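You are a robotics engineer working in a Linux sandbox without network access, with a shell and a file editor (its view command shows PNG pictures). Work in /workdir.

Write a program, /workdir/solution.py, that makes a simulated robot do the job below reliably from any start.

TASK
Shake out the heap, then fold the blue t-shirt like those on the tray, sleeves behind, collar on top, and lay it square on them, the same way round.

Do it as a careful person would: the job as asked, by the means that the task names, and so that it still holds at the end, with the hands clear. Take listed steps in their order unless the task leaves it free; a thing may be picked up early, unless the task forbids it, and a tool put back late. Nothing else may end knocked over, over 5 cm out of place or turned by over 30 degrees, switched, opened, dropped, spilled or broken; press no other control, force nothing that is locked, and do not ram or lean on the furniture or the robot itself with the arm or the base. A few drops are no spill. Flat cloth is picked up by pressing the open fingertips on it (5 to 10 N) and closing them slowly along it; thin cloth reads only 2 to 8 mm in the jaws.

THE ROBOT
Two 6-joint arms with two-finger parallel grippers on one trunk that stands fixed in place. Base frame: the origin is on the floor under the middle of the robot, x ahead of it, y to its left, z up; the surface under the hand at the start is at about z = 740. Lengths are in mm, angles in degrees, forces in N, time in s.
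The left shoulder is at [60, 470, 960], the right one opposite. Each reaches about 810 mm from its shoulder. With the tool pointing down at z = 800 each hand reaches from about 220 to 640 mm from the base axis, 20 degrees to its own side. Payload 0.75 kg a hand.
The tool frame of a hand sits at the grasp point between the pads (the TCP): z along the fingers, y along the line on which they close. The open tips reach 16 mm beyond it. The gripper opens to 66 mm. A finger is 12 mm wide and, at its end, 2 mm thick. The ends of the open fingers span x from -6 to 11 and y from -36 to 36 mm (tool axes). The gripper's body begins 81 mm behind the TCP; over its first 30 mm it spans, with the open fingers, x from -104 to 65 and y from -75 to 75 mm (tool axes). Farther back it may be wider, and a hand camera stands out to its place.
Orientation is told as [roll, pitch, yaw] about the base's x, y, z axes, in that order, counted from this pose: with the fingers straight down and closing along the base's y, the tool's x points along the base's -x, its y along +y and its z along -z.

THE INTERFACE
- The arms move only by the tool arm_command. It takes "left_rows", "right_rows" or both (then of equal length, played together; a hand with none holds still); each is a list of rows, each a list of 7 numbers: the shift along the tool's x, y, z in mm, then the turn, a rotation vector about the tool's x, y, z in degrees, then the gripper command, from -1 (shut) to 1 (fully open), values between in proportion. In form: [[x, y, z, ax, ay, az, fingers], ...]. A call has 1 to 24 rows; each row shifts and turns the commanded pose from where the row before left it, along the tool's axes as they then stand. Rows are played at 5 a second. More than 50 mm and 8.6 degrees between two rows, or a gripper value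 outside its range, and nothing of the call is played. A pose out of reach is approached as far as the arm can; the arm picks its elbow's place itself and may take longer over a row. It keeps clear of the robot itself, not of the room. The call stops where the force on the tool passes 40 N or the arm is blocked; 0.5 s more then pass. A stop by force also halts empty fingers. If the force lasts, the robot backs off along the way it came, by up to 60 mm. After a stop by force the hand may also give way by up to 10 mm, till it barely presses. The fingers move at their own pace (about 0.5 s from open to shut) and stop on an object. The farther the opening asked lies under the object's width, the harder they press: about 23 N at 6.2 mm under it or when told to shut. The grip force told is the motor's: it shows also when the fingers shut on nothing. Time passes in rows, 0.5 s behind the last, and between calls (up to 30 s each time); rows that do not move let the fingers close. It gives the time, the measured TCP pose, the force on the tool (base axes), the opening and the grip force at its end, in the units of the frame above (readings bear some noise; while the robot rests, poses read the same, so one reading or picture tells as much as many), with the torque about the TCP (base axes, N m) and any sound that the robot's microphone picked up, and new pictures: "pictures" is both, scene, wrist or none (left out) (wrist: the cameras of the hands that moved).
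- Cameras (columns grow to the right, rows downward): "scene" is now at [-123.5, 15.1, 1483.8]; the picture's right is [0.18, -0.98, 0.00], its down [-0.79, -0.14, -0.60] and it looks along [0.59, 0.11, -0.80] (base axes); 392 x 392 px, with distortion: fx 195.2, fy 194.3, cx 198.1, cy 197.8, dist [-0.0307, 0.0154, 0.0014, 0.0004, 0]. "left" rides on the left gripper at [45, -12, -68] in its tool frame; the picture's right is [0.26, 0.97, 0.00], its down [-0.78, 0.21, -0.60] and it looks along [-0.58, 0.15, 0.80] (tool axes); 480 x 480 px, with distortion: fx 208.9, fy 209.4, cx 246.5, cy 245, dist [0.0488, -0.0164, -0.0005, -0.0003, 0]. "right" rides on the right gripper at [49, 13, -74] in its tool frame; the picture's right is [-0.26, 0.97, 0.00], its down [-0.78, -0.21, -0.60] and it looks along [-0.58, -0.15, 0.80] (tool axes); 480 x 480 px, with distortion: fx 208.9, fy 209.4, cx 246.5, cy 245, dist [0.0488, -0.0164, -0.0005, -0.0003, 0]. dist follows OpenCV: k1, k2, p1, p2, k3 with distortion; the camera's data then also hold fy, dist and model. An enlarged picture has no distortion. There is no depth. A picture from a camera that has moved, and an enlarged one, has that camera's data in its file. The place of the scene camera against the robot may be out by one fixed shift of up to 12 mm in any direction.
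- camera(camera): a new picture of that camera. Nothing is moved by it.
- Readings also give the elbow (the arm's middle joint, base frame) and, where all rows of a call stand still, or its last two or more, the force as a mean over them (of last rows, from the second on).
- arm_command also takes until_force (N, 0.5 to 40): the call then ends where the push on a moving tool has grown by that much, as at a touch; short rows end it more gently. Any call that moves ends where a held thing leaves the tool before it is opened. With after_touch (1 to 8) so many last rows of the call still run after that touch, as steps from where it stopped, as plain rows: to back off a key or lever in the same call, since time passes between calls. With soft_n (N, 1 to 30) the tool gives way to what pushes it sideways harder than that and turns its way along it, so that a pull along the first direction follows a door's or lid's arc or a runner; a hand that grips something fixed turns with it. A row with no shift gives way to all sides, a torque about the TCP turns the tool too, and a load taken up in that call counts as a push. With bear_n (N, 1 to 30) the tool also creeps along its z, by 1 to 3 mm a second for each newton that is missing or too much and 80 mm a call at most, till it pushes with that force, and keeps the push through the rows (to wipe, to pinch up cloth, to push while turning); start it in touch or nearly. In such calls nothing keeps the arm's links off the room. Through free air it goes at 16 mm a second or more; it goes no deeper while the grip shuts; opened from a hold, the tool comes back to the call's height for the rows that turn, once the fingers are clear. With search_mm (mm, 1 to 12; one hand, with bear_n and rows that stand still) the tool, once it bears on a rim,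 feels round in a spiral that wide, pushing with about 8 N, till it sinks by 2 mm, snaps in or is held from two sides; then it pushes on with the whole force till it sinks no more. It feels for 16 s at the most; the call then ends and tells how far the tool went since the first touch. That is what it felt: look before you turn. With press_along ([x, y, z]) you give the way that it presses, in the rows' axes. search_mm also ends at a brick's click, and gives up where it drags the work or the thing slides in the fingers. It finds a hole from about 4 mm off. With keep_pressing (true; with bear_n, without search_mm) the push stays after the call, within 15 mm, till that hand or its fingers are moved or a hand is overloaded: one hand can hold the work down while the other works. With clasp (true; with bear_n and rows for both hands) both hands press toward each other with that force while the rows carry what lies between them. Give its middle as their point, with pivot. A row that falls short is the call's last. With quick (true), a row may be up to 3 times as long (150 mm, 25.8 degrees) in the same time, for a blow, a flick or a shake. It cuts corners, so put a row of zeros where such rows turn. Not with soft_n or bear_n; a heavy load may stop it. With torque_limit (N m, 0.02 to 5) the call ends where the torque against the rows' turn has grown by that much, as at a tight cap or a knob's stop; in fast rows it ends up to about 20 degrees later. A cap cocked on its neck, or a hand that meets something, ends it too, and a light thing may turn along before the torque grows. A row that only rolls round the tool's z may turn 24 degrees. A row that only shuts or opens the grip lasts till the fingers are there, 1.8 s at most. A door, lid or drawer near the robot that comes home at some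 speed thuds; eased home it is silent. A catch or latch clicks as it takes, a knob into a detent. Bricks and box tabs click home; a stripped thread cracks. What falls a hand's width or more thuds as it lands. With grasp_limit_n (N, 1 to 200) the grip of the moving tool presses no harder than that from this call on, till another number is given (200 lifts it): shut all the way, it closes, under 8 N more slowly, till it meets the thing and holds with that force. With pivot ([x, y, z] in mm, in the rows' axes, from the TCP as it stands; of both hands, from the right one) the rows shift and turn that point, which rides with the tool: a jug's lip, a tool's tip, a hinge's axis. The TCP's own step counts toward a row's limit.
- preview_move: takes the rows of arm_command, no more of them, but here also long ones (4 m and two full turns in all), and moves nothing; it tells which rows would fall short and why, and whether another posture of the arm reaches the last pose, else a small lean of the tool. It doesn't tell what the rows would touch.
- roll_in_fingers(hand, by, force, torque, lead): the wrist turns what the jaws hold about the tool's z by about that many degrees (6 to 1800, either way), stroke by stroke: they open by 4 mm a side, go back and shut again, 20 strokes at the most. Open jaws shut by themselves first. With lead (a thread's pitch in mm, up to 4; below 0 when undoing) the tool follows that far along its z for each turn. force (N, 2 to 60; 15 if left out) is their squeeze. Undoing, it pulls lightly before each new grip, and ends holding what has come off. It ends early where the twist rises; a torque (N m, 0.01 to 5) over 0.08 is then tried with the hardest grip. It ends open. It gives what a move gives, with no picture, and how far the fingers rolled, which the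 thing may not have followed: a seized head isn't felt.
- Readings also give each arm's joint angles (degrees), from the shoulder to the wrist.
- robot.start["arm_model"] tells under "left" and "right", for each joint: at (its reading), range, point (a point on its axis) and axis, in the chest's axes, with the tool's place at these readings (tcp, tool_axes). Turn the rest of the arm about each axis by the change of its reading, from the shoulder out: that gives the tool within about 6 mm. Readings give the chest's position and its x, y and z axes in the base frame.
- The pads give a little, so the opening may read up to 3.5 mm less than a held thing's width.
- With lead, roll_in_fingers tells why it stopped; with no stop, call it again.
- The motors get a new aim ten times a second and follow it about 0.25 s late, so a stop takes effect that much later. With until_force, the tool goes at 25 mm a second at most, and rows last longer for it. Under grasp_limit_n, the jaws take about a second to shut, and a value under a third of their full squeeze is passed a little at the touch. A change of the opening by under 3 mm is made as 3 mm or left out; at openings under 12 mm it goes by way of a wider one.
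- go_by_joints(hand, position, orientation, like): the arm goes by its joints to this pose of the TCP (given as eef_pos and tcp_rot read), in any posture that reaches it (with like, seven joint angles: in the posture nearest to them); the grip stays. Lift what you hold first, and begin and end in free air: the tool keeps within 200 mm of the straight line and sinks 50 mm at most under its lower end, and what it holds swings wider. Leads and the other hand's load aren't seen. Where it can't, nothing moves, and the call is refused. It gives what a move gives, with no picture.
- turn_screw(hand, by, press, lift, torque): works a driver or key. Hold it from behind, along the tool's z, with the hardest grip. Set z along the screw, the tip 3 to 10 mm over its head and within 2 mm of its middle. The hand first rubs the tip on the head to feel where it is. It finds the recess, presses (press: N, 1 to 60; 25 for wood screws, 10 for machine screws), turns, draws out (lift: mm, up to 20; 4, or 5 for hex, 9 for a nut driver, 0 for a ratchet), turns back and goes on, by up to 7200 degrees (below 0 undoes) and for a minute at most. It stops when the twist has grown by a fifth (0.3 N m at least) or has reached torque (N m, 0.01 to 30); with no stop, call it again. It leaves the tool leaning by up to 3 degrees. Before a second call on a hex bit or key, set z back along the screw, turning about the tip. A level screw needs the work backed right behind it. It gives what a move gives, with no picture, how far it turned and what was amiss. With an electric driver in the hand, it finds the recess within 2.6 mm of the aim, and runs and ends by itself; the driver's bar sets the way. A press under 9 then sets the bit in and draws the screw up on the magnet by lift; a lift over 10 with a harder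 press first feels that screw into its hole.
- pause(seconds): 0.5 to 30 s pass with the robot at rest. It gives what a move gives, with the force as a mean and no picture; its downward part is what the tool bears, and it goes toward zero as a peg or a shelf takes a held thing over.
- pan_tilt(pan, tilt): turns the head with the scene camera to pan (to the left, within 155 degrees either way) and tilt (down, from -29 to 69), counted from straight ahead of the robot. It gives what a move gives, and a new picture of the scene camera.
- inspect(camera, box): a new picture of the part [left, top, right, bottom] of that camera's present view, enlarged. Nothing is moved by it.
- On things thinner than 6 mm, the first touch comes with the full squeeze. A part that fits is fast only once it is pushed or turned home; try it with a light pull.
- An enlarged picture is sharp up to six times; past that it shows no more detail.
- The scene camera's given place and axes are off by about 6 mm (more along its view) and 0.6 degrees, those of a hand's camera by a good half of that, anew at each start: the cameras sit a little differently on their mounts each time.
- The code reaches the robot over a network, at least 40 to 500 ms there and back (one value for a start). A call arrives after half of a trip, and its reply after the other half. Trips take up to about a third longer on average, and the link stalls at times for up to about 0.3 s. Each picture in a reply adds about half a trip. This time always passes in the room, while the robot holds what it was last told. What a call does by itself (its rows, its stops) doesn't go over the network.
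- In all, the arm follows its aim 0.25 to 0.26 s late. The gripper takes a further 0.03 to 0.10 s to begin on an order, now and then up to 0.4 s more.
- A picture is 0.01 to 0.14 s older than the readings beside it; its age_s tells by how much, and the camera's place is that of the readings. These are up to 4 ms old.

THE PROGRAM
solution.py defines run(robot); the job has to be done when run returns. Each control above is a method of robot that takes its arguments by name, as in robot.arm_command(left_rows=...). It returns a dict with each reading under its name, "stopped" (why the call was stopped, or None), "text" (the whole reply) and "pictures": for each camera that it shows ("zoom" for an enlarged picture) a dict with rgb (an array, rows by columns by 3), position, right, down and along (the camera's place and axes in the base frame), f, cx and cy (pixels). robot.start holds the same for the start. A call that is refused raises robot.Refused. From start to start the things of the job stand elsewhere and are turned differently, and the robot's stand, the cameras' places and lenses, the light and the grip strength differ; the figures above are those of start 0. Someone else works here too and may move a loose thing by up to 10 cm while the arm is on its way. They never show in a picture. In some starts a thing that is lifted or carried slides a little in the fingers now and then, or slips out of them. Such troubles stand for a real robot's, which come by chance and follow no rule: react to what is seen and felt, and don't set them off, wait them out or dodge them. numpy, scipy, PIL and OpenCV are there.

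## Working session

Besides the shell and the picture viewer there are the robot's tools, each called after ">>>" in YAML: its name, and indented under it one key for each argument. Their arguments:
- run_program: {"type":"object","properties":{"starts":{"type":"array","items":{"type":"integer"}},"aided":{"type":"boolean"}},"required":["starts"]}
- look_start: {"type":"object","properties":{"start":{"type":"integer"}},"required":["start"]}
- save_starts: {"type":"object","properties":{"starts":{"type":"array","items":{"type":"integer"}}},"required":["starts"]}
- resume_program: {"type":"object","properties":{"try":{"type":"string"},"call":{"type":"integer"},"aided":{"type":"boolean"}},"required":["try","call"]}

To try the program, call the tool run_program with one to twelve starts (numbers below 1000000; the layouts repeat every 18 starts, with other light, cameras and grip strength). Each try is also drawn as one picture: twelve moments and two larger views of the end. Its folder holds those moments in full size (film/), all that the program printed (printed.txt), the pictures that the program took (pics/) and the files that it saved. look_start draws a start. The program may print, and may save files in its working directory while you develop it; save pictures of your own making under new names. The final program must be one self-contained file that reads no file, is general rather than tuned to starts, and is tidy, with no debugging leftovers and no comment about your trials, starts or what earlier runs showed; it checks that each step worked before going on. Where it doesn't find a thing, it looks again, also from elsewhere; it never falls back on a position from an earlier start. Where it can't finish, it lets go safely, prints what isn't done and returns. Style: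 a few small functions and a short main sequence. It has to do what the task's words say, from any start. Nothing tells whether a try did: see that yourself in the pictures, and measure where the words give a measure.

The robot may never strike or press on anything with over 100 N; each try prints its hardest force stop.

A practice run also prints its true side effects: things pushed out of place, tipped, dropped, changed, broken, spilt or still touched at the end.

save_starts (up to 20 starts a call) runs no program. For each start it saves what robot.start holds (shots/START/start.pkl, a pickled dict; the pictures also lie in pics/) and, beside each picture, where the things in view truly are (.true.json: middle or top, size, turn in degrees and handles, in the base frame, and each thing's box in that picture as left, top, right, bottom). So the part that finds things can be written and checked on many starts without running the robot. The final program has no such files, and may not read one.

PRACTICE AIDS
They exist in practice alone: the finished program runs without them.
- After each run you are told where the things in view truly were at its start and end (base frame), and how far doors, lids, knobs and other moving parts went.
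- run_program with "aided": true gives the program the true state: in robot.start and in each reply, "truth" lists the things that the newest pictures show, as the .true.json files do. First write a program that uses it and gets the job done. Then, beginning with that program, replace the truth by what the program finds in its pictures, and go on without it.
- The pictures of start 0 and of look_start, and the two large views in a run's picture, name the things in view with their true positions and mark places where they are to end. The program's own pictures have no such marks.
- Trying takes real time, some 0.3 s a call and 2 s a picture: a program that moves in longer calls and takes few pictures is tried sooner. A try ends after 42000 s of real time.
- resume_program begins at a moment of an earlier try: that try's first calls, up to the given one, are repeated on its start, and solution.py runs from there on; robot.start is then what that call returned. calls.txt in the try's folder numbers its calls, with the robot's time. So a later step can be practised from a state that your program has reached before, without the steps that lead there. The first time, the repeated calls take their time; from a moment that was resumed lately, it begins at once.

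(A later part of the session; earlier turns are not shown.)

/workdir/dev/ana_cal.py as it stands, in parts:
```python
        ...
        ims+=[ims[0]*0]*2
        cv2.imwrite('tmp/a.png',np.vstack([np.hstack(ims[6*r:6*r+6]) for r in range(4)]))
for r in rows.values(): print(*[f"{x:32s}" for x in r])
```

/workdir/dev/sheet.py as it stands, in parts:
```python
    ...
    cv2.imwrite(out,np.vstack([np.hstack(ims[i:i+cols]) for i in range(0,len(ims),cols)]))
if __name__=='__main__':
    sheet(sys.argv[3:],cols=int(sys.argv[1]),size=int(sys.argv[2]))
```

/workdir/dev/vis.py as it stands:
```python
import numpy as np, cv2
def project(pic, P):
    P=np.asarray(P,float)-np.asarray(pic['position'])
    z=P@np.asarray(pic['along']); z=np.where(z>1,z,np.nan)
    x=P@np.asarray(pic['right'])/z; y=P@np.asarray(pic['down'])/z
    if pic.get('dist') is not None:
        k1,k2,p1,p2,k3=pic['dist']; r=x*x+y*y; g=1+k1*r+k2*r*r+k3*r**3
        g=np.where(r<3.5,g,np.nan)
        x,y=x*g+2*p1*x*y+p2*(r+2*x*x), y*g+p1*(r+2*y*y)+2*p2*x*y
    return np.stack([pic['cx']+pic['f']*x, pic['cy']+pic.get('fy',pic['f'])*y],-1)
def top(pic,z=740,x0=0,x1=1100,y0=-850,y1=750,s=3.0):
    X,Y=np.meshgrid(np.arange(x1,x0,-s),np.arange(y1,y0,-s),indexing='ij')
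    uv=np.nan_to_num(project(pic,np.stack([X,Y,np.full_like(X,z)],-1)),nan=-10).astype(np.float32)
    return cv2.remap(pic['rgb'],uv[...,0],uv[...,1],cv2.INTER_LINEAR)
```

>>> run_program:
  starts: [0,1,2,3,4,5,6,8,9,11,14,16]
  aided: true

```text
start 0: the program ran to its end; ended at 119 s after 56 calls; force stops 0; side effects: none; picture: runs/007_start0/film.png
truly, at the start (base frame, mm): blue t-shirt middle [459.0, 52.0, 774.0], its own corners (two of the hem, then the upper outer ends) [[384.0, 78.0, 741.0], [453.0, 58.0, 741.0], [461.0, -58.0, 741.0], [442.0, 143.0, 741.0]], the middle of its top edge [529.0, -6.0, 748.0], 20% lying open
truly, at the end (base frame, mm): blue t-shirt middle [527.0, -70.0, 749.0], its own corners (two of the hem, then the upper outer ends) [[660.0, 90.0, 745.0], [701.0, -143.0, 742.0], [473.0, -158.0, 741.0], [396.0, -15.0, 755.0]], the middle of its top edge [333.0, -81.0, 746.0], 55% lying open; folded white t-shirt middle [306.0, -467.0, 776.0], turned -101.0 degrees; folded yellow t-shirt middle [316.0, -470.0, 755.0], turned -103.0 degrees; linen tray middle [312.0, -463.0, 746.0], turned -102.0 degrees

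start 1: the program ran to its end; ended at 156 s after 56 calls; force stops 0; side effects: none; picture: runs/007_start1/film.png
truly, at the start (base frame, mm): blue t-shirt middle [443.0, -81.0, 774.0], its own corners (two of the hem, then the upper outer ends) [[365.0, -66.0, 741.0], [436.0, -76.0, 741.0], [462.0, -190.0, 741.0], [412.0, 7.0, 741.0]], the middle of its top edge [521.0, -128.0, 748.0], 20% lying open
truly, at the end (base frame, mm): blue t-shirt middle [437.0, 15.0, 754.0], its own corners (two of the hem, then the upper outer ends) [[647.0, 48.0, 761.0], [633.0, -51.0, 760.0], [305.0, 12.0, 761.0], [342.0, 43.0, 759.0]], the middle of its top edge [265.0, -6.0, 742.0], 33% lying open; folded white t-shirt middle [445.0, -539.0, 776.0], turned -74.0 degrees; folded yellow t-shirt middle [454.0, -531.0, 755.0], turned -77.0 degrees; linen tray middle [449.0, -533.0, 746.0], turned -75.0 degrees

start 2: the program ran to its end; ended at 150 s after 56 calls; force stops 0; side effects: none; picture: runs/007_start2/film.png
truly, at the start (base frame, mm): blue t-shirt middle [443.0, -104.0, 774.0], its own corners (two of the hem, then the upper outer ends) [[363.0, -98.0, 741.0], [435.0, -100.0, 741.0], [472.0, -210.0, 741.0], [402.0, -20.0, 741.0]], the middle of its top edge [525.0, -143.0, 748.0], 20% lying open
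truly, at the end (base frame, mm): blue t-shirt middle [555.0, -15.0, 758.0], its own corners (two of the hem, then the upper outer ends) [[678.0, 87.0, 747.0], [671.0, -32.0, 761.0], [504.0, -55.0, 783.0], [507.0, 26.0, 760.0]], the middle of its top edge [593.0, -59.0, 760.0], 28% lying open; folded white t-shirt middle [350.0, -544.0, 776.0], turned -81.0 degrees; folded yellow t-shirt middle [361.0, -532.0, 755.0], turned -84.0 degrees; linen tray middle [354.0, -538.0, 746.0], turned -83.0 degrees

start 3: the program ran to its end; ended at 146 s after 56 calls; force stops 0; side effects: none; picture: runs/007_start3/film.png
truly, at the start (base frame, mm): blue t-shirt middle [464.0, 125.0, 774.0], its own corners (two of the hem, then the upper outer ends) [[386.0, 106.0, 741.0], [455.0, 127.0, 741.0], [526.0, 35.0, 741.0], [398.0, 192.0, 741.0]], the middle of its top edge [554.0, 115.0, 748.0], 20% lying open; folded white t-shirt middle [441.0, -440.0, 776.0], turned -65.0 degrees; folded yellow t-shirt middle [448.0, -433.0, 755.0], turned -68.0 degrees; linen tray middle [443.0, -434.0, 746.0], turned -67.0 degrees
truly, at the end (base frame, mm): blue t-shirt middle [564.0, 10.0, 755.0], its own corners (two of the hem, then the upper outer ends) [[647.0, 83.0, 752.0], [637.0, -46.0, 742.0], [538.0, -130.0, 747.0], [464.0, 79.0, 758.0]], the middle of its top edge [561.0, -6.0, 762.0], 27% lying open; folded white t-shirt middle [441.0, -440.0, 776.0], turned -65.0 degrees; folded yellow t-shirt middle [448.0, -433.0, 755.0], turned -68.0 degrees; linen tray middle [443.0, -434.0, 746.0], turned -67.0 degrees

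start 4: the program ran to its end; ended at 153 s after 56 calls; force stops 0; side effects: none; picture: runs/007_start4/film.png
truly, at the start (base frame, mm): blue t-shirt middle [392.0, 70.0, 774.0], its own corners (two of the hem, then the upper outer ends) [[314.0, 86.0, 741.0], [385.0, 75.0, 741.0], [409.0, -39.0, 741.0], [363.0, 159.0, 741.0]], the middle of its top edge [469.0, 21.0, 748.0], 20% lying open; folded white t-shirt middle [459.0, -394.0, 776.0], turned -86.0 degrees; folded yellow t-shirt middle [469.0, -392.0, 755.0], turned -88.0 degrees; linen tray middle [464.0, -389.0, 746.0], turned -87.0 degrees
truly, at the end (base frame, mm): blue t-shirt middle [554.0, 2.0, 756.0], its own corners (two of the hem, then the upper outer ends) [[639.0, 60.0, 749.0], [624.0, -158.0, 752.0], [533.0, -154.0, 756.0], [433.0, 53.0, 746.0]], the middle of its top edge [543.0, 29.0, 761.0], 26% lying open; folded white t-shirt middle [459.0, -394.0, 776.0], turned -86.0 degrees; folded yellow t-shirt middle [469.0, -392.0, 755.0], turned -88.0 degrees; linen tray middle [464.0, -389.0, 746.0], turned -87.0 degrees

start 5: the program ran to its end; ended at 148 s after 56 calls; force stops 0; side effects: none; picture: runs/007_start5/film.png
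truly, at the start (base frame, mm): blue t-shirt middle [372.0, 30.0, 774.0], its own corners (two of the hem, then the upper outer ends) [[293.0, 18.0, 741.0], [364.0, 33.0, 741.0], [427.0, -65.0, 741.0], [313.0, 103.0, 741.0]], the middle of its top edge [461.0, 13.0, 748.0], 20% lying open; folded white t-shirt middle [395.0, -456.0, 776.0], turned -77.0 degrees; folded yellow t-shirt middle [406.0, -443.0, 755.0], turned -80.0 degrees; linen tray middle [399.0, -450.0, 746.0], turned -79.0 degrees
truly, at the end (base frame, mm): blue t-shirt middle [548.0, -48.0, 761.0], its own corners (two of the hem, then the upper outer ends) [[642.0, 43.0, 750.0], [648.0, -80.0, 749.0], [520.0, -149.0, 761.0], [470.0, -55.0, 776.0]], the middle of its top edge [568.0, -123.0, 759.0], 25% lying open; folded white t-shirt middle [395.0, -456.0, 776.0], turned -77.0 degrees; folded yellow t-shirt middle [406.0, -443.0, 755.0], turned -80.0 degrees; linen tray middle [399.0, -450.0, 746.0], turned -79.0 degrees

start 6: the program ran to its end; ended at 148 s after 56 calls; force stops 0; side effects: none; picture: runs/007_start6/film.png
truly, at the start (base frame, mm): blue t-shirt middle [496.0, 59.0, 774.0], its own corners (two of the hem, then the upper outer ends) [[418.0, 42.0, 741.0], [487.0, 62.0, 741.0], [555.0, -33.0, 741.0], [433.0, 128.0, 741.0]], the middle of its top edge [586.0, 47.0, 748.0], 20% lying open; folded white t-shirt middle [500.0, -411.0, 776.0], turned -78.0 degrees; folded yellow t-shirt middle [511.0, -399.0, 755.0], turned -81.0 degrees; linen tray middle [504.0, -405.0, 746.0], turned -79.0 degrees
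truly, at the end (base frame, mm): blue t-shirt middle [539.0, -38.0, 759.0], its own corners (two of the hem, then the upper outer ends) [[615.0, 59.0, 750.0], [621.0, -65.0, 745.0], [554.0, -162.0, 741.0], [456.0, 21.0, 743.0]], the middle of its top edge [532.0, -71.0, 780.0], 25% lying open; folded white t-shirt middle [500.0, -411.0, 776.0], turned -78.0 degrees; folded yellow t-shirt middle [511.0, -399.0, 755.0], turned -81.0 degrees; linen tray middle [504.0, -405.0, 746.0], turned -79.0 degrees

start 8: the program ran to its end; ended at 159 s after 56 calls; force stops 0; side effects: none; picture: runs/007_start8/film.png
truly, at the start (base frame, mm): blue t-shirt middle [412.0, 107.0, 774.0], its own corners (two of the hem, then the upper outer ends) [[345.0, 62.0, 741.0], [403.0, 106.0, 741.0], [501.0, 43.0, 741.0], [327.0, 148.0, 741.0]], the middle of its top edge [500.0, 128.0, 748.0], 20% lying open
truly, at the end (base frame, mm): blue t-shirt middle [527.0, -68.0, 755.0], its own corners (two of the hem, then the upper outer ends) [[605.0, 12.0, 750.0], [637.0, -137.0, 742.0], [499.0, -217.0, 748.0], [372.0, -37.0, 741.0]], the middle of its top edge [570.0, -140.0, 749.0], 38% lying open; folded white t-shirt middle [360.0, -420.0, 776.0], turned -86.0 degrees; folded yellow t-shirt middle [370.0, -419.0, 755.0], turned -89.0 degrees; linen tray middle [365.0, -416.0, 746.0], turned -88.0 degrees

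start 9: the program ran to its end; ended at 136 s after 56 calls; force stops 0; side effects: none; picture: runs/007_start9/film.png
truly, at the start (base frame, mm): blue t-shirt middle [386.0, -59.0, 774.0], its own corners (two of the hem, then the upper outer ends) [[306.0, -57.0, 741.0], [378.0, -55.0, 741.0], [422.0, -163.0, 741.0], [341.0, 23.0, 741.0]], the middle of its top edge [470.0, -93.0, 748.0], 20% lying open; folded white t-shirt middle [351.0, -532.0, 776.0], turned -71.0 degrees; folded yellow t-shirt middle [360.0, -521.0, 755.0], turned -73.0 degrees; linen tray middle [355.0, -526.0, 746.0], turned -72.0 degrees
truly, at the end (base frame, mm): blue t-shirt middle [523.0, 11.0, 753.0], its own corners (two of the hem, then the upper outer ends) [[592.0, 139.0, 742.0], [646.0, -103.0, 751.0], [444.0, -110.0, 776.0], [440.0, 149.0, 769.0]], the middle of its top edge [613.0, 20.0, 759.0], 38% lying open; folded yellow t-shirt middle [360.0, -521.0, 755.0], turned -73.0 degrees; folded white t-shirt middle [351.0, -532.0, 776.0], turned -71.0 degrees; linen tray middle [355.0, -526.0, 746.0], turned -72.0 degrees

start 11: the program ran to its end; ended at 140 s after 56 calls; force stops 0; side effects: none; picture: runs/007_start11/film.png
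truly, at the start (base frame, mm): blue t-shirt middle [424.0, -12.0, 774.0], its own corners (two of the hem, then the upper outer ends) [[359.0, -58.0, 741.0], [415.0, -13.0, 741.0], [515.0, -74.0, 741.0], [339.0, 27.0, 741.0]], the middle of its top edge [512.0, 11.0, 748.0], 20% lying open
truly, at the end (base frame, mm): blue t-shirt middle [444.0, -3.0, 753.0], its own corners (two of the hem, then the upper outer ends) [[646.0, 75.0, 760.0], [636.0, -74.0, 764.0], [317.0, -27.0, 773.0], [324.0, 44.0, 761.0]], the middle of its top edge [257.0, 2.0, 742.0], 32% lying open; folded white t-shirt middle [463.0, -558.0, 776.0], turned -91.0 degrees; folded yellow t-shirt middle [473.0, -561.0, 755.0], turned -94.0 degrees; linen tray middle [468.0, -554.0, 746.0], turned -93.0 degrees

start 14: the program ran to its end; ended at 171 s after 56 calls; force stops 0; side effects: none; picture: runs/007_start14/film.png
truly, at the start (base frame, mm): blue t-shirt middle [406.0, 88.0, 774.0], its own corners (two of the hem, then the upper outer ends) [[326.0, 77.0, 741.0], [397.0, 91.0, 741.0], [458.0, -8.0, 741.0], [348.0, 162.0, 741.0]], the middle of its top edge [494.0, 69.0, 748.0], 20% lying open; folded white t-shirt middle [355.0, -390.0, 776.0], turned -73.0 degrees; folded yellow t-shirt middle [364.0, -377.0, 755.0], turned -75.0 degrees; linen tray middle [358.0, -384.0, 746.0], turned -74.0 degrees
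truly, at the end (base frame, mm): blue t-shirt middle [513.0, 49.0, 756.0], its own corners (two of the hem, then the upper outer ends) [[621.0, 82.0, 762.0], [628.0, -44.0, 756.0], [389.0, 5.0, 748.0], [448.0, 101.0, 762.0]], the middle of its top edge [520.0, 83.0, 768.0], 31% lying open; folded white t-shirt middle [355.0, -390.0, 776.0], turned -73.0 degrees; folded yellow t-shirt middle [364.0, -377.0, 755.0], turned -75.0 degrees; linen tray middle [358.0, -384.0, 746.0], turned -74.0 degrees

start 16: the program ran to its end; ended at 128 s after 56 calls; force stops 0; side effects: none; picture: runs/007_start16/film.png
truly, at the start (base frame, mm): blue t-shirt middle [446.0, 97.0, 774.0], its own corners (two of the hem, then the upper outer ends) [[367.0, 106.0, 741.0], [439.0, 102.0, 741.0], [473.0, -10.0, 741.0], [409.0, 183.0, 741.0]], the middle of its top edge [527.0, 56.0, 748.0], 20% lying open
truly, at the end (base frame, mm): blue t-shirt middle [463.0, 8.0, 755.0], its own corners (two of the hem, then the upper outer ends) [[647.0, 112.0, 751.0], [658.0, -69.0, 759.0], [320.0, -28.0, 768.0], [369.0, -9.0, 755.0]], the middle of its top edge [290.0, 24.0, 742.0], 30% lying open; folded white t-shirt middle [433.0, -373.0, 776.0], turned -65.0 degrees; folded yellow t-shirt middle [440.0, -369.0, 755.0], turned -67.0 degrees; linen tray middle [436.0, -367.0, 746.0], turned -66.0 degrees
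```

```bash
cd /workdir; for d in runs/007*; do echo $d $(grep -E "begin|end|variant|offs" $d/log.txt | cut -c1-90) $(grep -E "<laid|<side|<half" $d/log.txt | sed 's/.*open//'); grep -E '!!|\?\?' $d/log.txt | cut -c1-200; done
```

```text
runs/007_start0 begin 1017.7636461257935 variant 1 offs [array([ 3.19931113, -3.24237795]), array([11.26908395, -4.18950801])] !! None ['right hand out of reach, approached as far as the arm can: row 13 (row 13: jo !! None ['left hand out of reach, approached as far as the arm can: row 18 (row 18: joi !! None ['left hand out of reach, approached as far as the arm can: row 1 (row 1: joint !! None ['left hand out of reach, approached as far as the arm can: row 2 (row 2: joint end 1094.7903022766113 0.64 top 781.0 0.79 top 781.0 0.79 top 781.0 0.55 top 781.0 0.55 top 781.0 0.55 top 781.0
   ?? no reach right [ 664.77041808 -171.92736329  756.        ] 100
   !! None ['right hand out of reach, approached as far as the arm can: row 13 (row 13: joint 2 at its end (1 is at the shoulder); short by 29.0 mm and 7.0 degrees)']
   ?? no reach left [ 426.79285296 -260.37040262  936.        ] -63.33414459490262
   !! None ['left hand out of reach, approached as far as the arm can: row 18 (row 18: joint 2 at its end (1 is at the shoulder); short by 8.0 mm and 1.0 degrees)']
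   ?? no reach left [ 426.79285296 -260.37040262  756.        ] -63.33414459490262
   !! None ['left hand out of reach, approached as far as the arm can: row 1 (row 1: joint 2 at its end (1 is at the shoulder); short by 24.0 mm and 1.0 degrees)']
   ?? no reach left [ 421.53918893 -238.2932077   820.99783842] -62.95854359858079
   !! None ['left hand out of reach, approached as far as the arm can: row 2 (row 2: joint 2 at its end (1 is at the shoulder); short by 19.0 mm and 1.0 degrees)']
   !! None ["left hand out of reach, approached as far as the arm can: row 6 (row 6: the arm can't take that pose from this posture; short by 4.0 mm and 1.0 degrees)"]
   !! None ["left hand out of reach, approached as far as the arm can: row 1 (row 1: the arm can't take that pose from this posture; short by 9.0 mm and 5.0 degrees)"]
   !! None ["left hand out of reach, approached as far as the arm can: row 1 (row 1: the arm can't take that pose from this posture; short by 16.0 mm and 5.0 degrees)"]
   !! None ["left hand out of reach, approached as far as the arm can: row 1 (row 1: the arm can't take that pose from this posture; short by 14.0 mm and 5.0 degrees)"]
runs/007_start1 begin 1036.3625569343567 variant 2 offs [array([-1.87069906, -7.66711019]), array([ 1.11814384, -6.9718909 ])] end 1845.0265028476715 0.61 top 777.0 0.76 top 778.0 0.82 top 779.0 0.61 top 781.0 0.34 top 802.0 0.33 top 802.0
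   !! None ['left hand out of reach, approached as far as the arm can: row 11 (row 11: the arm is stretched; short by 21.0 mm and 2.0 degrees)']
runs/007_start11 begin 1037.2239725589752 variant 1 offs [array([11.55861563, -1.94592502]), array([ 11.52835232, -14.30533406])] end 1595.486562013626 0.59 top 781.0 0.9 top 771.0 0.91 top 767.0 0.57 top 773.0 0.32 top 788.0 0.32 top 788.0
runs/007_start14 begin 1017.5356020927429 variant 2 offs [array([-3.77815018, 5.20746822]), array([-8.57632941, 14.40504253])] end 1971.9088320732117 0.65 top 784.0 0.91 top 772.0 0.73 top 788.0 0.69 top 782.0 0.46 top 781.0 0.31 top 793.0
   !! None ["left hand out of reach, approached as far as the arm can: row 16 (row 16: the arm can't take that pose from this posture; short by 22.0 mm and 4.0 degrees)"]
runs/007_start16 begin 1034.986043214798 variant 0 offs [array([ 4.46549715, -20.13489989]), array([ 4.66856307, -20.92834743])] end 1479.9091844558716 0.64 top 779.0 0.88 top 771.0 0.9 top 767.0 0.56 top 793.0 0.3 top 792.0 0.3 top 792.0
runs/007_start2 begin 1035.2241008281708 variant 0 offs [array([-15.34949728, -8.71412732]), array([-6.02955432, -8.08461033])] end 1808.3926570415497 0.63 top 781.0 0.82 top 770.0 0.87 top 775.0 0.57 top 780.0 0.47 top 780.0 0.28 top 799.0
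   !! None ['left hand out of reach, approached as far as the arm can: row 11 (row 11: the arm is stretched; short by 37.0 mm and 3.0 degrees)']
runs/007_start3 begin 1018.3724329471588 variant 1 offs [array([-13.93884679, 6.4377125 ]), array([-13.6561797, 9.5911623])] !! None ['left hand out of reach, approached as far as the arm can: row 5 (row 5: joint end 1878.2000422477722 0.62 top 782.0 0.78 top 775.0 0.7 top 775.0 0.65 top 775.0 0.59 top 774.0 0.27 top 790.0
   !! None ['left hand out of reach, approached as far as the arm can: row 5 (row 5: joint 4, 6 at its end (1 is at the shoulder); short by 12.0 mm and 3.0 degrees)']
runs/007_start4 begin 1018.2364437580109 variant 0 offs [array([ 7.48439291, -4.86972084]), array([-39.09328144, -6.82016923])] !! None ['left hand out of reach, approached as far as the arm can: row 3 (row 3: joint !! None ['left hand out of reach, approached as far as the arm can: row 4 (row 4: joint end 1733.6134042739868 0.61 top 783.0 0.74 top 781.0 0.66 top 782.0 0.6 top 781.0 0.6 top 781.0 0.26 top 798.0
   ?? no reach left [ 359.2070715  -250.62405108  756.        ] -67.45150616277564
   !! None ['left hand out of reach, approached as far as the arm can: row 3 (row 3: joint 2 at its end (1 is at the shoulder); short by 11.0 mm and 0.0 degrees)']
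   !! None ['left hand out of reach, approached as far as the arm can: row 4 (row 4: joint 4, 6 at its end (1 is at the shoulder); short by 24.0 mm and 3.0 degrees)']
runs/007_start5 begin 1018.8043141365051 variant 0 offs [array([ 4.09418513, 10.25854336]), array([10.48549833, 10.99716367])] end 1883.6582911014557 0.65 top 782.0 0.87 top 770.0 0.89 top 769.0 0.55 top 781.0 0.48 top 780.0 0.25 top 815.0
runs/007_start6 begin 1036.5550825595856 variant 0 offs [array([8.1488772 , 7.11992344]), array([-34.16719496, -13.02976182])] !! None ['right hand out of reach, approached as far as the arm can: row 5 (row 5: join end 1934.0419626235962 0.64 top 782.0 0.74 top 781.0 0.8 top 776.0 0.5 top 781.0 0.44 top 783.0 0.25 top 803.0
   !! None ['right hand out of reach, approached as far as the arm can: row 5 (row 5: joint 4, 6 at its end (1 is at the shoulder); short by 43.0 mm and 6.0 degrees)']
runs/007_start8 begin 1035.5016133785248 variant 0 offs [array([14.33409964, -1.73984793]), array([15.97717685, -8.39280828])] end 1866.0852932929993 0.52 top 790.0 0.87 top 770.0 0.84 top 769.0 0.54 top 780.0 0.47 top 779.0 0.38 top 796.0
   !! None ["right hand out of reach, approached as far as the arm can: row 18 (row 18: the arm can't take that pose from this posture; short by 9.0 mm and 1.0 degrees)"]
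runs/007_start9 begin 1017.2276902198792 variant 0 offs [array([ 6.16122598, 10.56621642]), array([11.00110757, -3.89372534])] !! None ['left hand out of reach, approached as far as the arm can: row 4 (row 4: joint end 1568.4382519721985 0.63 top 777.0 0.87 top 772.0 0.81 top 773.0 0.72 top 784.0 0.66 top 785.0 0.38 top 789.0
   !! None ["right hand out of reach, approached as far as the arm can: row 18 (row 18: the arm can't take that pose from this posture; short by 17.0 mm and 3.0 degrees)"]
   !! None ['left hand out of reach, approached as far as the arm can: row 4 (row 4: joint 4, 6 at its end (1 is at the shoulder); short by 25.0 mm and 3.0 degrees)']
```

```bash
cd /workdir; ls runs/007_start11/pics | grep png | tr '\n' ' '; cat > dev/grid.py <<'EOF'
import sys,cv2,numpy as np,glob,os
# grid.py run size starts idx  -> rows = starts, cols = zoom pictures by index
run,size=sys.argv[1],int(sys.argv[2]); starts=sys.argv[3].split(','); idx=[int(i) for i in sys.argv[4].split(',')]
per=int(sys.argv[5]) if len(sys.argv)>5 else 1
rows=[]
for s in starts:
    fs=sorted(glob.glob(f'runs/{run}_start{s}/pics/*zoom.png')); row=[]
    for i in idx:
        im=cv2.resize(cv2.imread(fs[i]),(size,size),interpolation=cv2.INTER_AREA) if -len(fs)<=i<len(fs) else np.zeros((size,size,3),np.uint8)
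        cv2.putText(im,f'{s}:{i}',(4,16),0,0.5,(0,255,255),1); row.append(im)
    rows.append(np.hstack(row))
while len(rows)%per: rows.append(rows[0]*0)
cv2.imwrite('tmp/a.png',np.vstack([np.hstack(rows[i:i+per]) for i in range(0,len(rows),per)]))
EOF
python3 dev/grid.py 007 250 11,16,1,5,14,4,2 3,4,5,6,7,8,9
```

```text
000_left.png 000_right.png 000_scene.png 001_scene.png 003_zoom.png 004_zoom.png 007_zoom.png 008_left.png 020_zoom.png 031_zoom.png 037_zoom.png 042_zoom.png 053_zoom.png 064_zoom.png 074_zoom.png 
```

View /workdir/tmp/a.png

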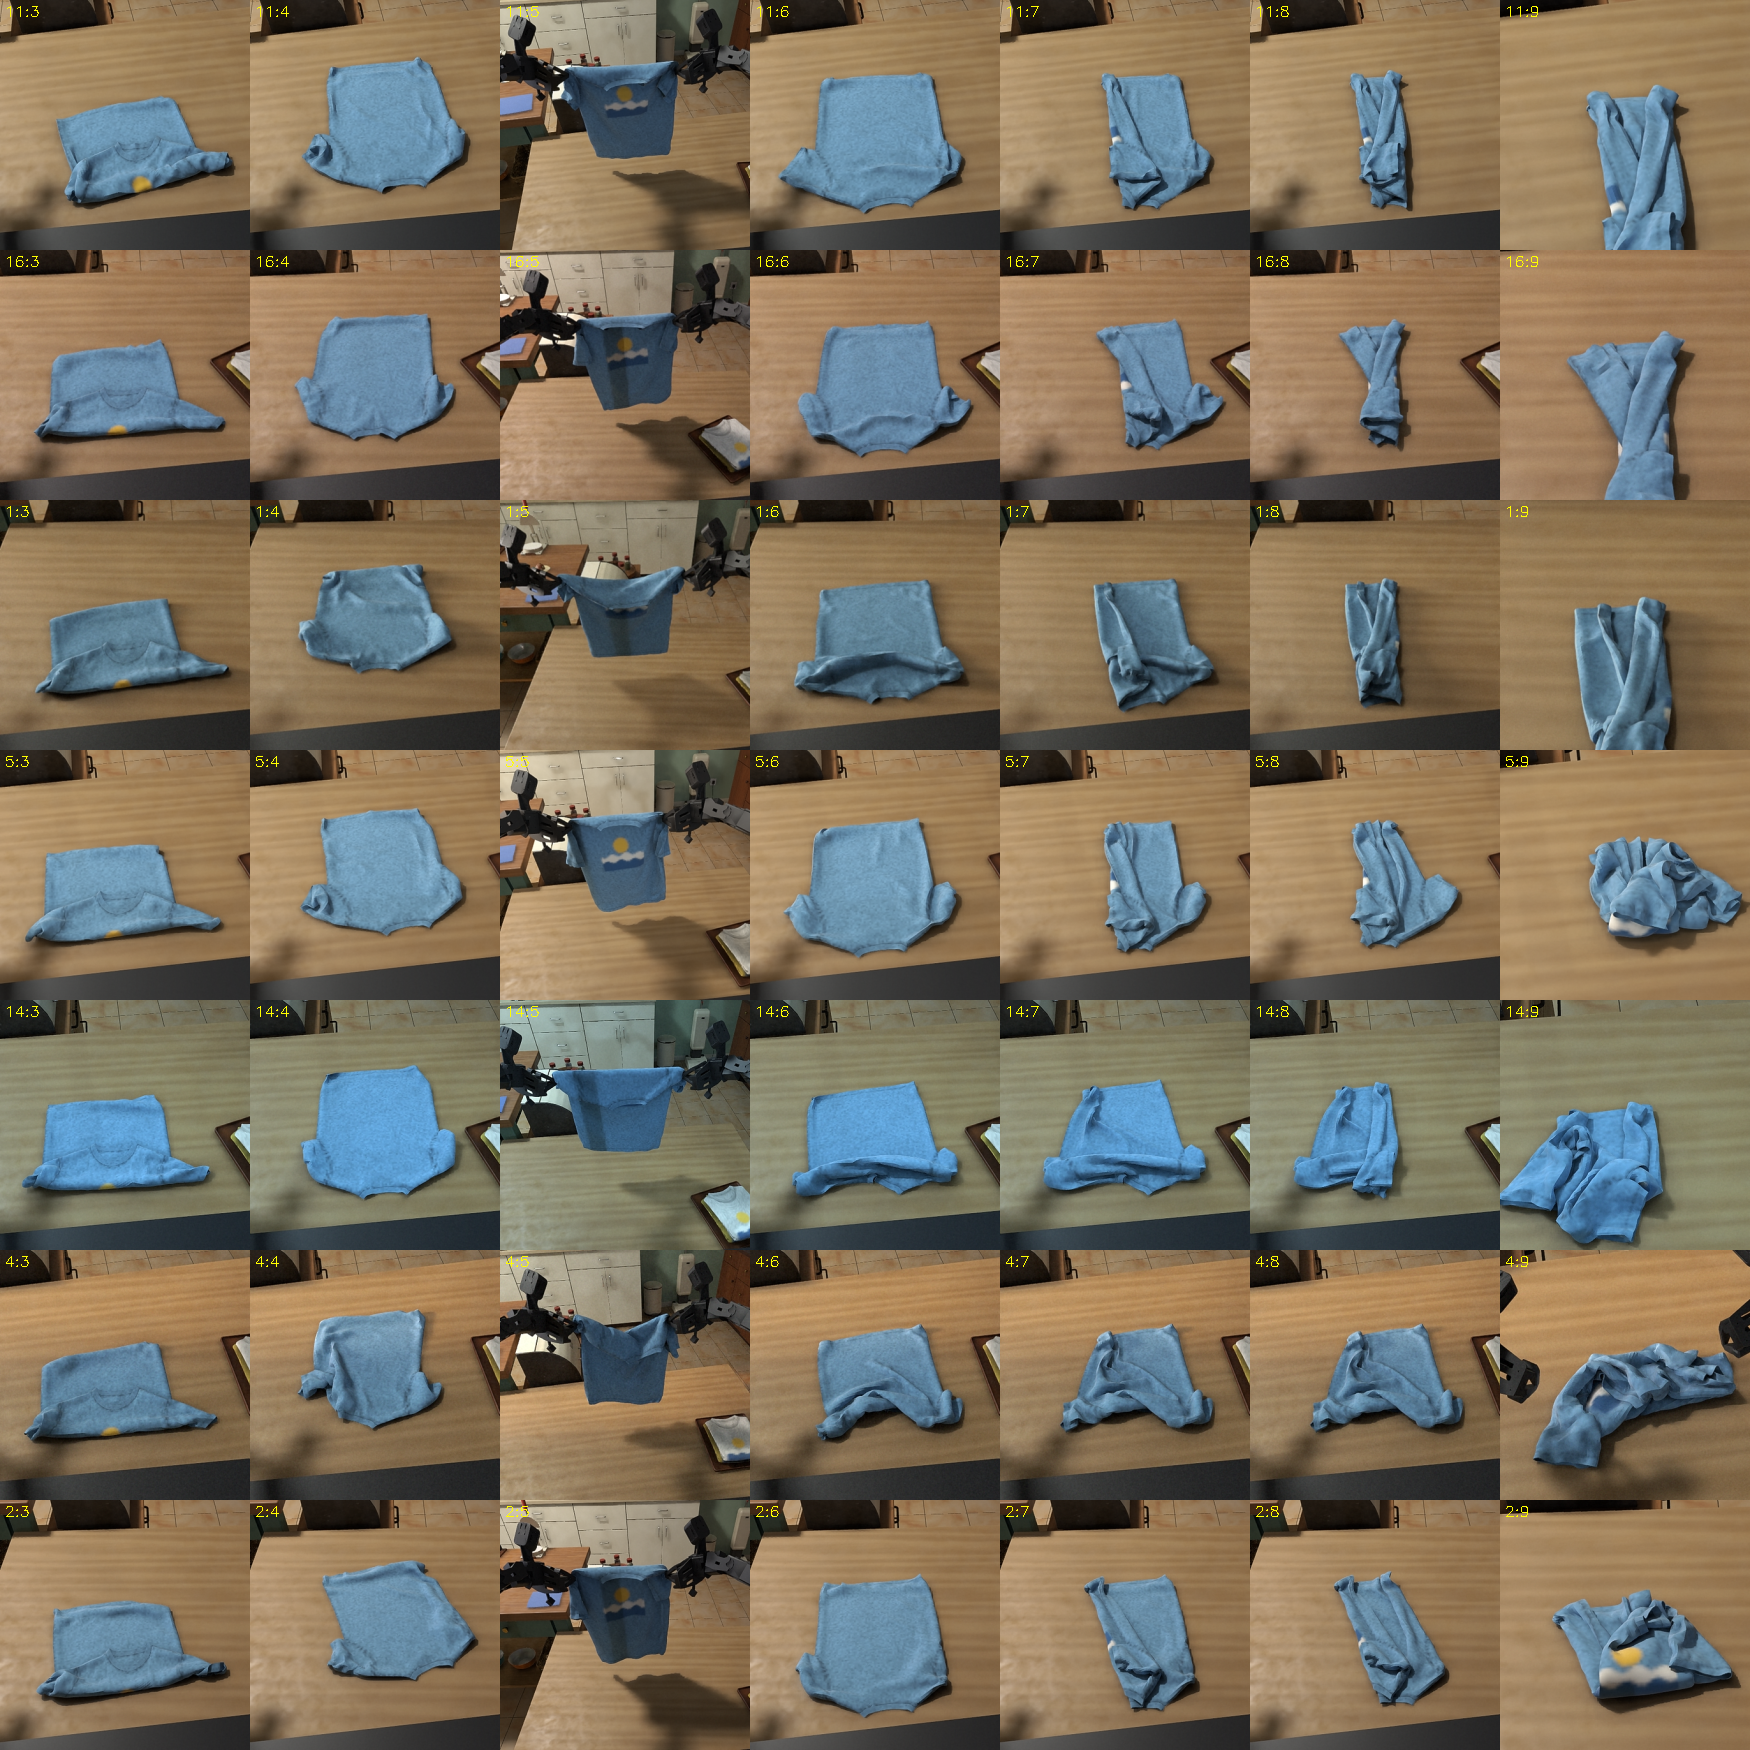

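```bash
cd /workdir; for s in 11 5 2; do echo $s; grep -A2 '\[shut' runs/007_start$s/log.txt | grep -v -E '^--|shut' | sed 's/aim=\[[^]]*\]//' | tail -8; done; cat > dev/tops.py <<'EOF'
import sys,json,glob,re; sys.path.insert(0,'/workdir/dev')
from vis import *
def load(f):
    p={k:(np.array(v) if isinstance(v,list) else v) for k,v in json.load(open(f[:-4]+'.json')).items()}
    p['rgb']=cv2.imread(f)[:,:,::-1].copy(); return p
def zoom(run,s,i): return load(sorted(glob.glob(f'/workdir/runs/{run}_start{s}/pics/*zoom.png'))[i])
def gridded(p,x0=200,x1=760,y0=-320,y1=320,s=0.8,z=744):
    im=top(p,z,x0,x1,y0,y1,s)[:,:,::-1].copy(); o=im.copy()
    for x in range(x0//50*50,x1,50): cv2.line(o,(0,int((x1-x)/s)),(5000,int((x1-x)/s)),(0,255,0),1); cv2.putText(o,str(x),(2,int((x1-x)/s)),0,0.45,(0,0,0),1)
    for y in range(y0//50*50,y1,50): cv2.line(o,(int((y1-y)/s),0),(int((y1-y)/s),5000),(0,255,0),1); cv2.putText(o,str(y),(int((y1-y)/s),12),0,0.45,(0,0,0),1)
    return cv2.addWeighted(im,0.6,o,0.4,0)
if __name__=='__main__':
    cv2.imwrite('/workdir/tmp/a.png',np.hstack([gridded(zoom(*a.split(':')[:2],int(a.split(':')[2]))) for a in sys.argv[1:]]))
EOF
python3 dev/tops.py 007:11:6 007:11:7; grep laid3 runs/007_start11/log.txt
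```

```text
11
   left  at=[348.6, 125.5, 758.9] rot=[-0.2, -9.8, -99.4] F=[-1.9, 1.3, 9.1] open=4.3 
   right  at=[377.8, -193.8, 760.5] rot=[-0.3, -10.0, 99.1] F=[-1.9, -1.5, 8.1] open=4.0
   left  at=[614.8, 129.0, 759.9] rot=[0.1, -22.5, -31.5] F=[-0.9, -0.4, 9.7] open=4.6 
   right  at=[325.3, 165.4, 758.3] rot=[-0.4, -37.5, 67.9] F=[-3.3, -11.9, 9.7] open=3.0
   left  at=[327.7, -177.8, 758.1] rot=[0.3, -40.1, -68.0] F=[-3.4, 10.8, 9.6] open=2.3 
   right  at=[609.9, -136.5, 760.1] rot=[0.1, -22.2, 30.7] F=[-8.8, -4.9, 7.9] open=3.3
   left  at=[267.7, 77.4, 758.5] rot=[-1.1, -34.6, -90.8] F=[-6.4, 5.4, 9.0] open=0.0 
   right  at=[272.1, -93.6, 761.2] rot=[1.3, -34.5, 90.2] F=[-4.4, -0.3, 4.3] open=0.0
5
   left  at=[352.7, 69.5, 759.1] rot=[0.0, -9.7, -99.5] F=[-2.3, 3.4, 9.0] open=3.9 
   right  at=[382.5, -192.1, 759.4] rot=[0.1, -10.0, 99.3] F=[-1.9, -2.5, 9.0] open=4.3
   left  at=[629.1, 124.5, 758.2] rot=[-0.3, -27.6, -30.9] F=[-2.9, 1.8, 9.9] open=6.4 
   right  at=[338.3, 168.4, 756.8] rot=[0.2, -40.3, 66.3] F=[-3.8, -9.7, 9.9] open=4.5
   left  at=[330.9, -180.2, 758.4] rot=[0.8, -42.9, -68.3] F=[-3.6, 10.3, 10.2] open=0.0 
   right  at=[622.9, -144.6, 757.1] rot=[-0.2, -22.5, 29.8] F=[2.1, 0.7, 7.0] open=2.9
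   left  at=[293.9, 81.0, 759.9] rot=[-0.5, -34.5, -89.1] F=[-1.1, 6.3, 10.7] open=0.0 
   right  at=[290.4, -92.7, 761.3] rot=[0.1, -34.6, 89.6] F=[-1.9, -4.0, 8.4] open=4.1
2
   left  at=[368.1, 24.0, 756.3] rot=[0.1, -10.1, -99.6] F=[-0.4, 2.5, 8.5] open=3.0 
   right  at=[440.5, -223.3, 758.9] rot=[-0.4, -10.0, 100.0] F=[-0.4, -0.9, 7.5] open=4.5
   left  at=[627.2, 144.4, 757.4] rot=[0.1, -24.9, -29.8] F=[-3.2, 0.9, 7.6] open=2.2 
   right  at=[337.9, 173.0, 757.7] rot=[-0.5, -42.8, 67.3] F=[-1.5, -6.7, 9.6] open=3.2
   left  at=[358.1, -159.4, 753.9] rot=[0.1, -41.9, -65.0] F=[-4.7, 14.0, 8.4] open=0.0 
   right  at=[632.2, -121.1, 759.8] rot=[0.2, -29.7, 31.0] F=[-0.2, -0.1, 7.9] open=3.0
   left  at=[277.2, 77.1, 756.0] rot=[-0.1, -35.2, -90.1] F=[-1.0, 6.2, 9.9] open=0.0 
   right  at=[289.6, -85.7, 758.3] rot=[0.3, -35.0, 89.3] F=[-1.7, -3.9, 11.6] open=4.5
<laid3> own [[656, 132, 742], [652, -142, 742], [367, -154, 741], [340, 235, 752]] neck [257.0, -5.0, 743.0] open 0.91 top 767.0
```

View /workdir/tmp/a.png

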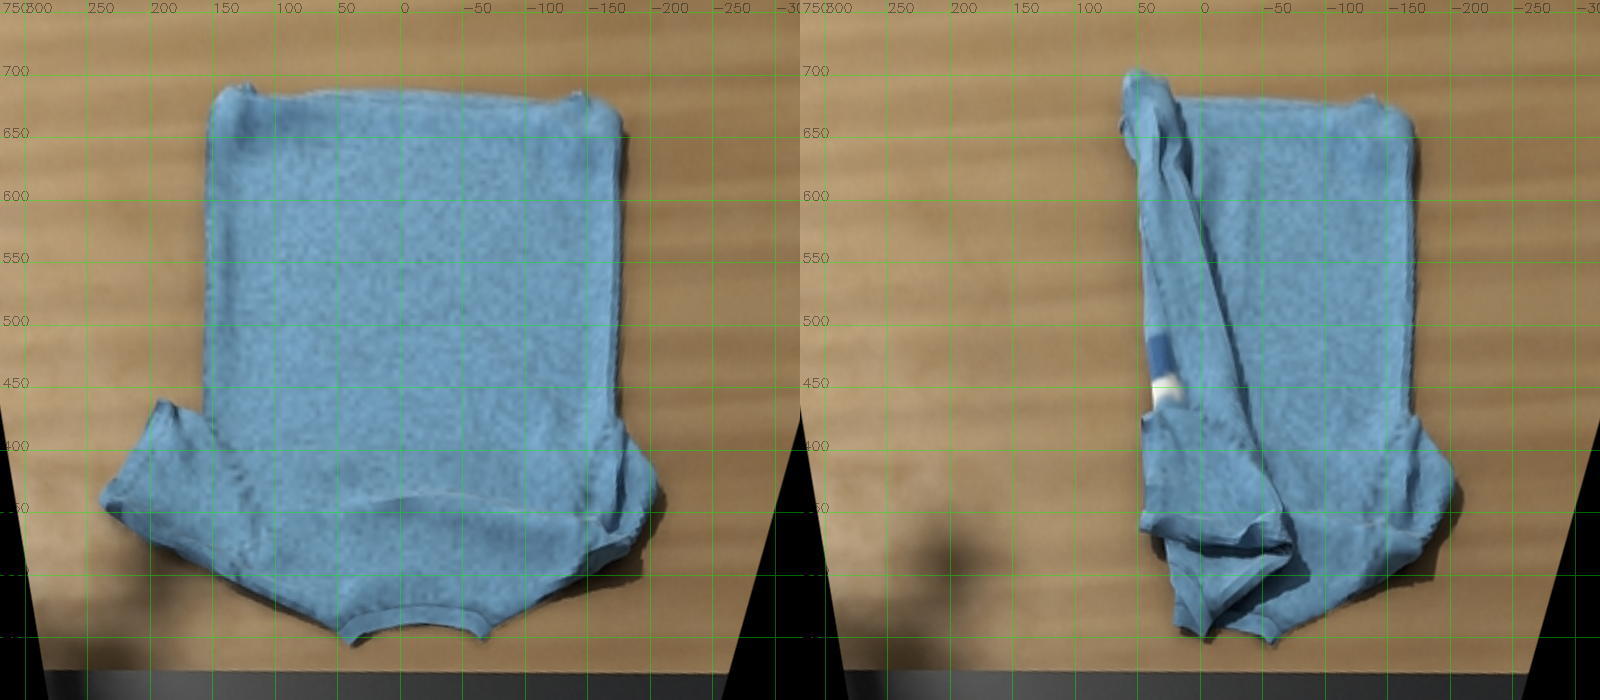

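```bash
cd /workdir
cat > dev/heapv.py <<'EOF'
import sys,pickle; sys.path.insert(0,'dev')
from tops import *
ims=[]
for s in (0,4,5,8,11,14):
    t=json.load(open(f'shots/{s}/pics/000_scene.true.json'))['things'][0]; c=t['centre']; col=[]
    for p in (zoom('007',s,2), load(sorted(glob.glob(f'runs/007_start{s}/pics/*left.png'))[1])):
        im=top(p,745,c[0]-180,c[0]+180,c[1]-180,c[1]+180,1.2)[:,:,::-1].copy()
        for i,q in enumerate(t['own_corners']+[t['neck']]): cv2.circle(im,(int((c[1]+180-q[1])/1.2),int((c[0]+180-q[0])/1.2)),3,[(0,255,0),(0,255,0),(0,0,255),(0,0,255),(255,0,255)][i],-1)
        col.append(im)
    ims.append(np.vstack(col))
cv2.imwrite('tmp/a.png',np.hstack(ims))
EOF
python3 dev/heapv.py
```

```text
(no output)
```

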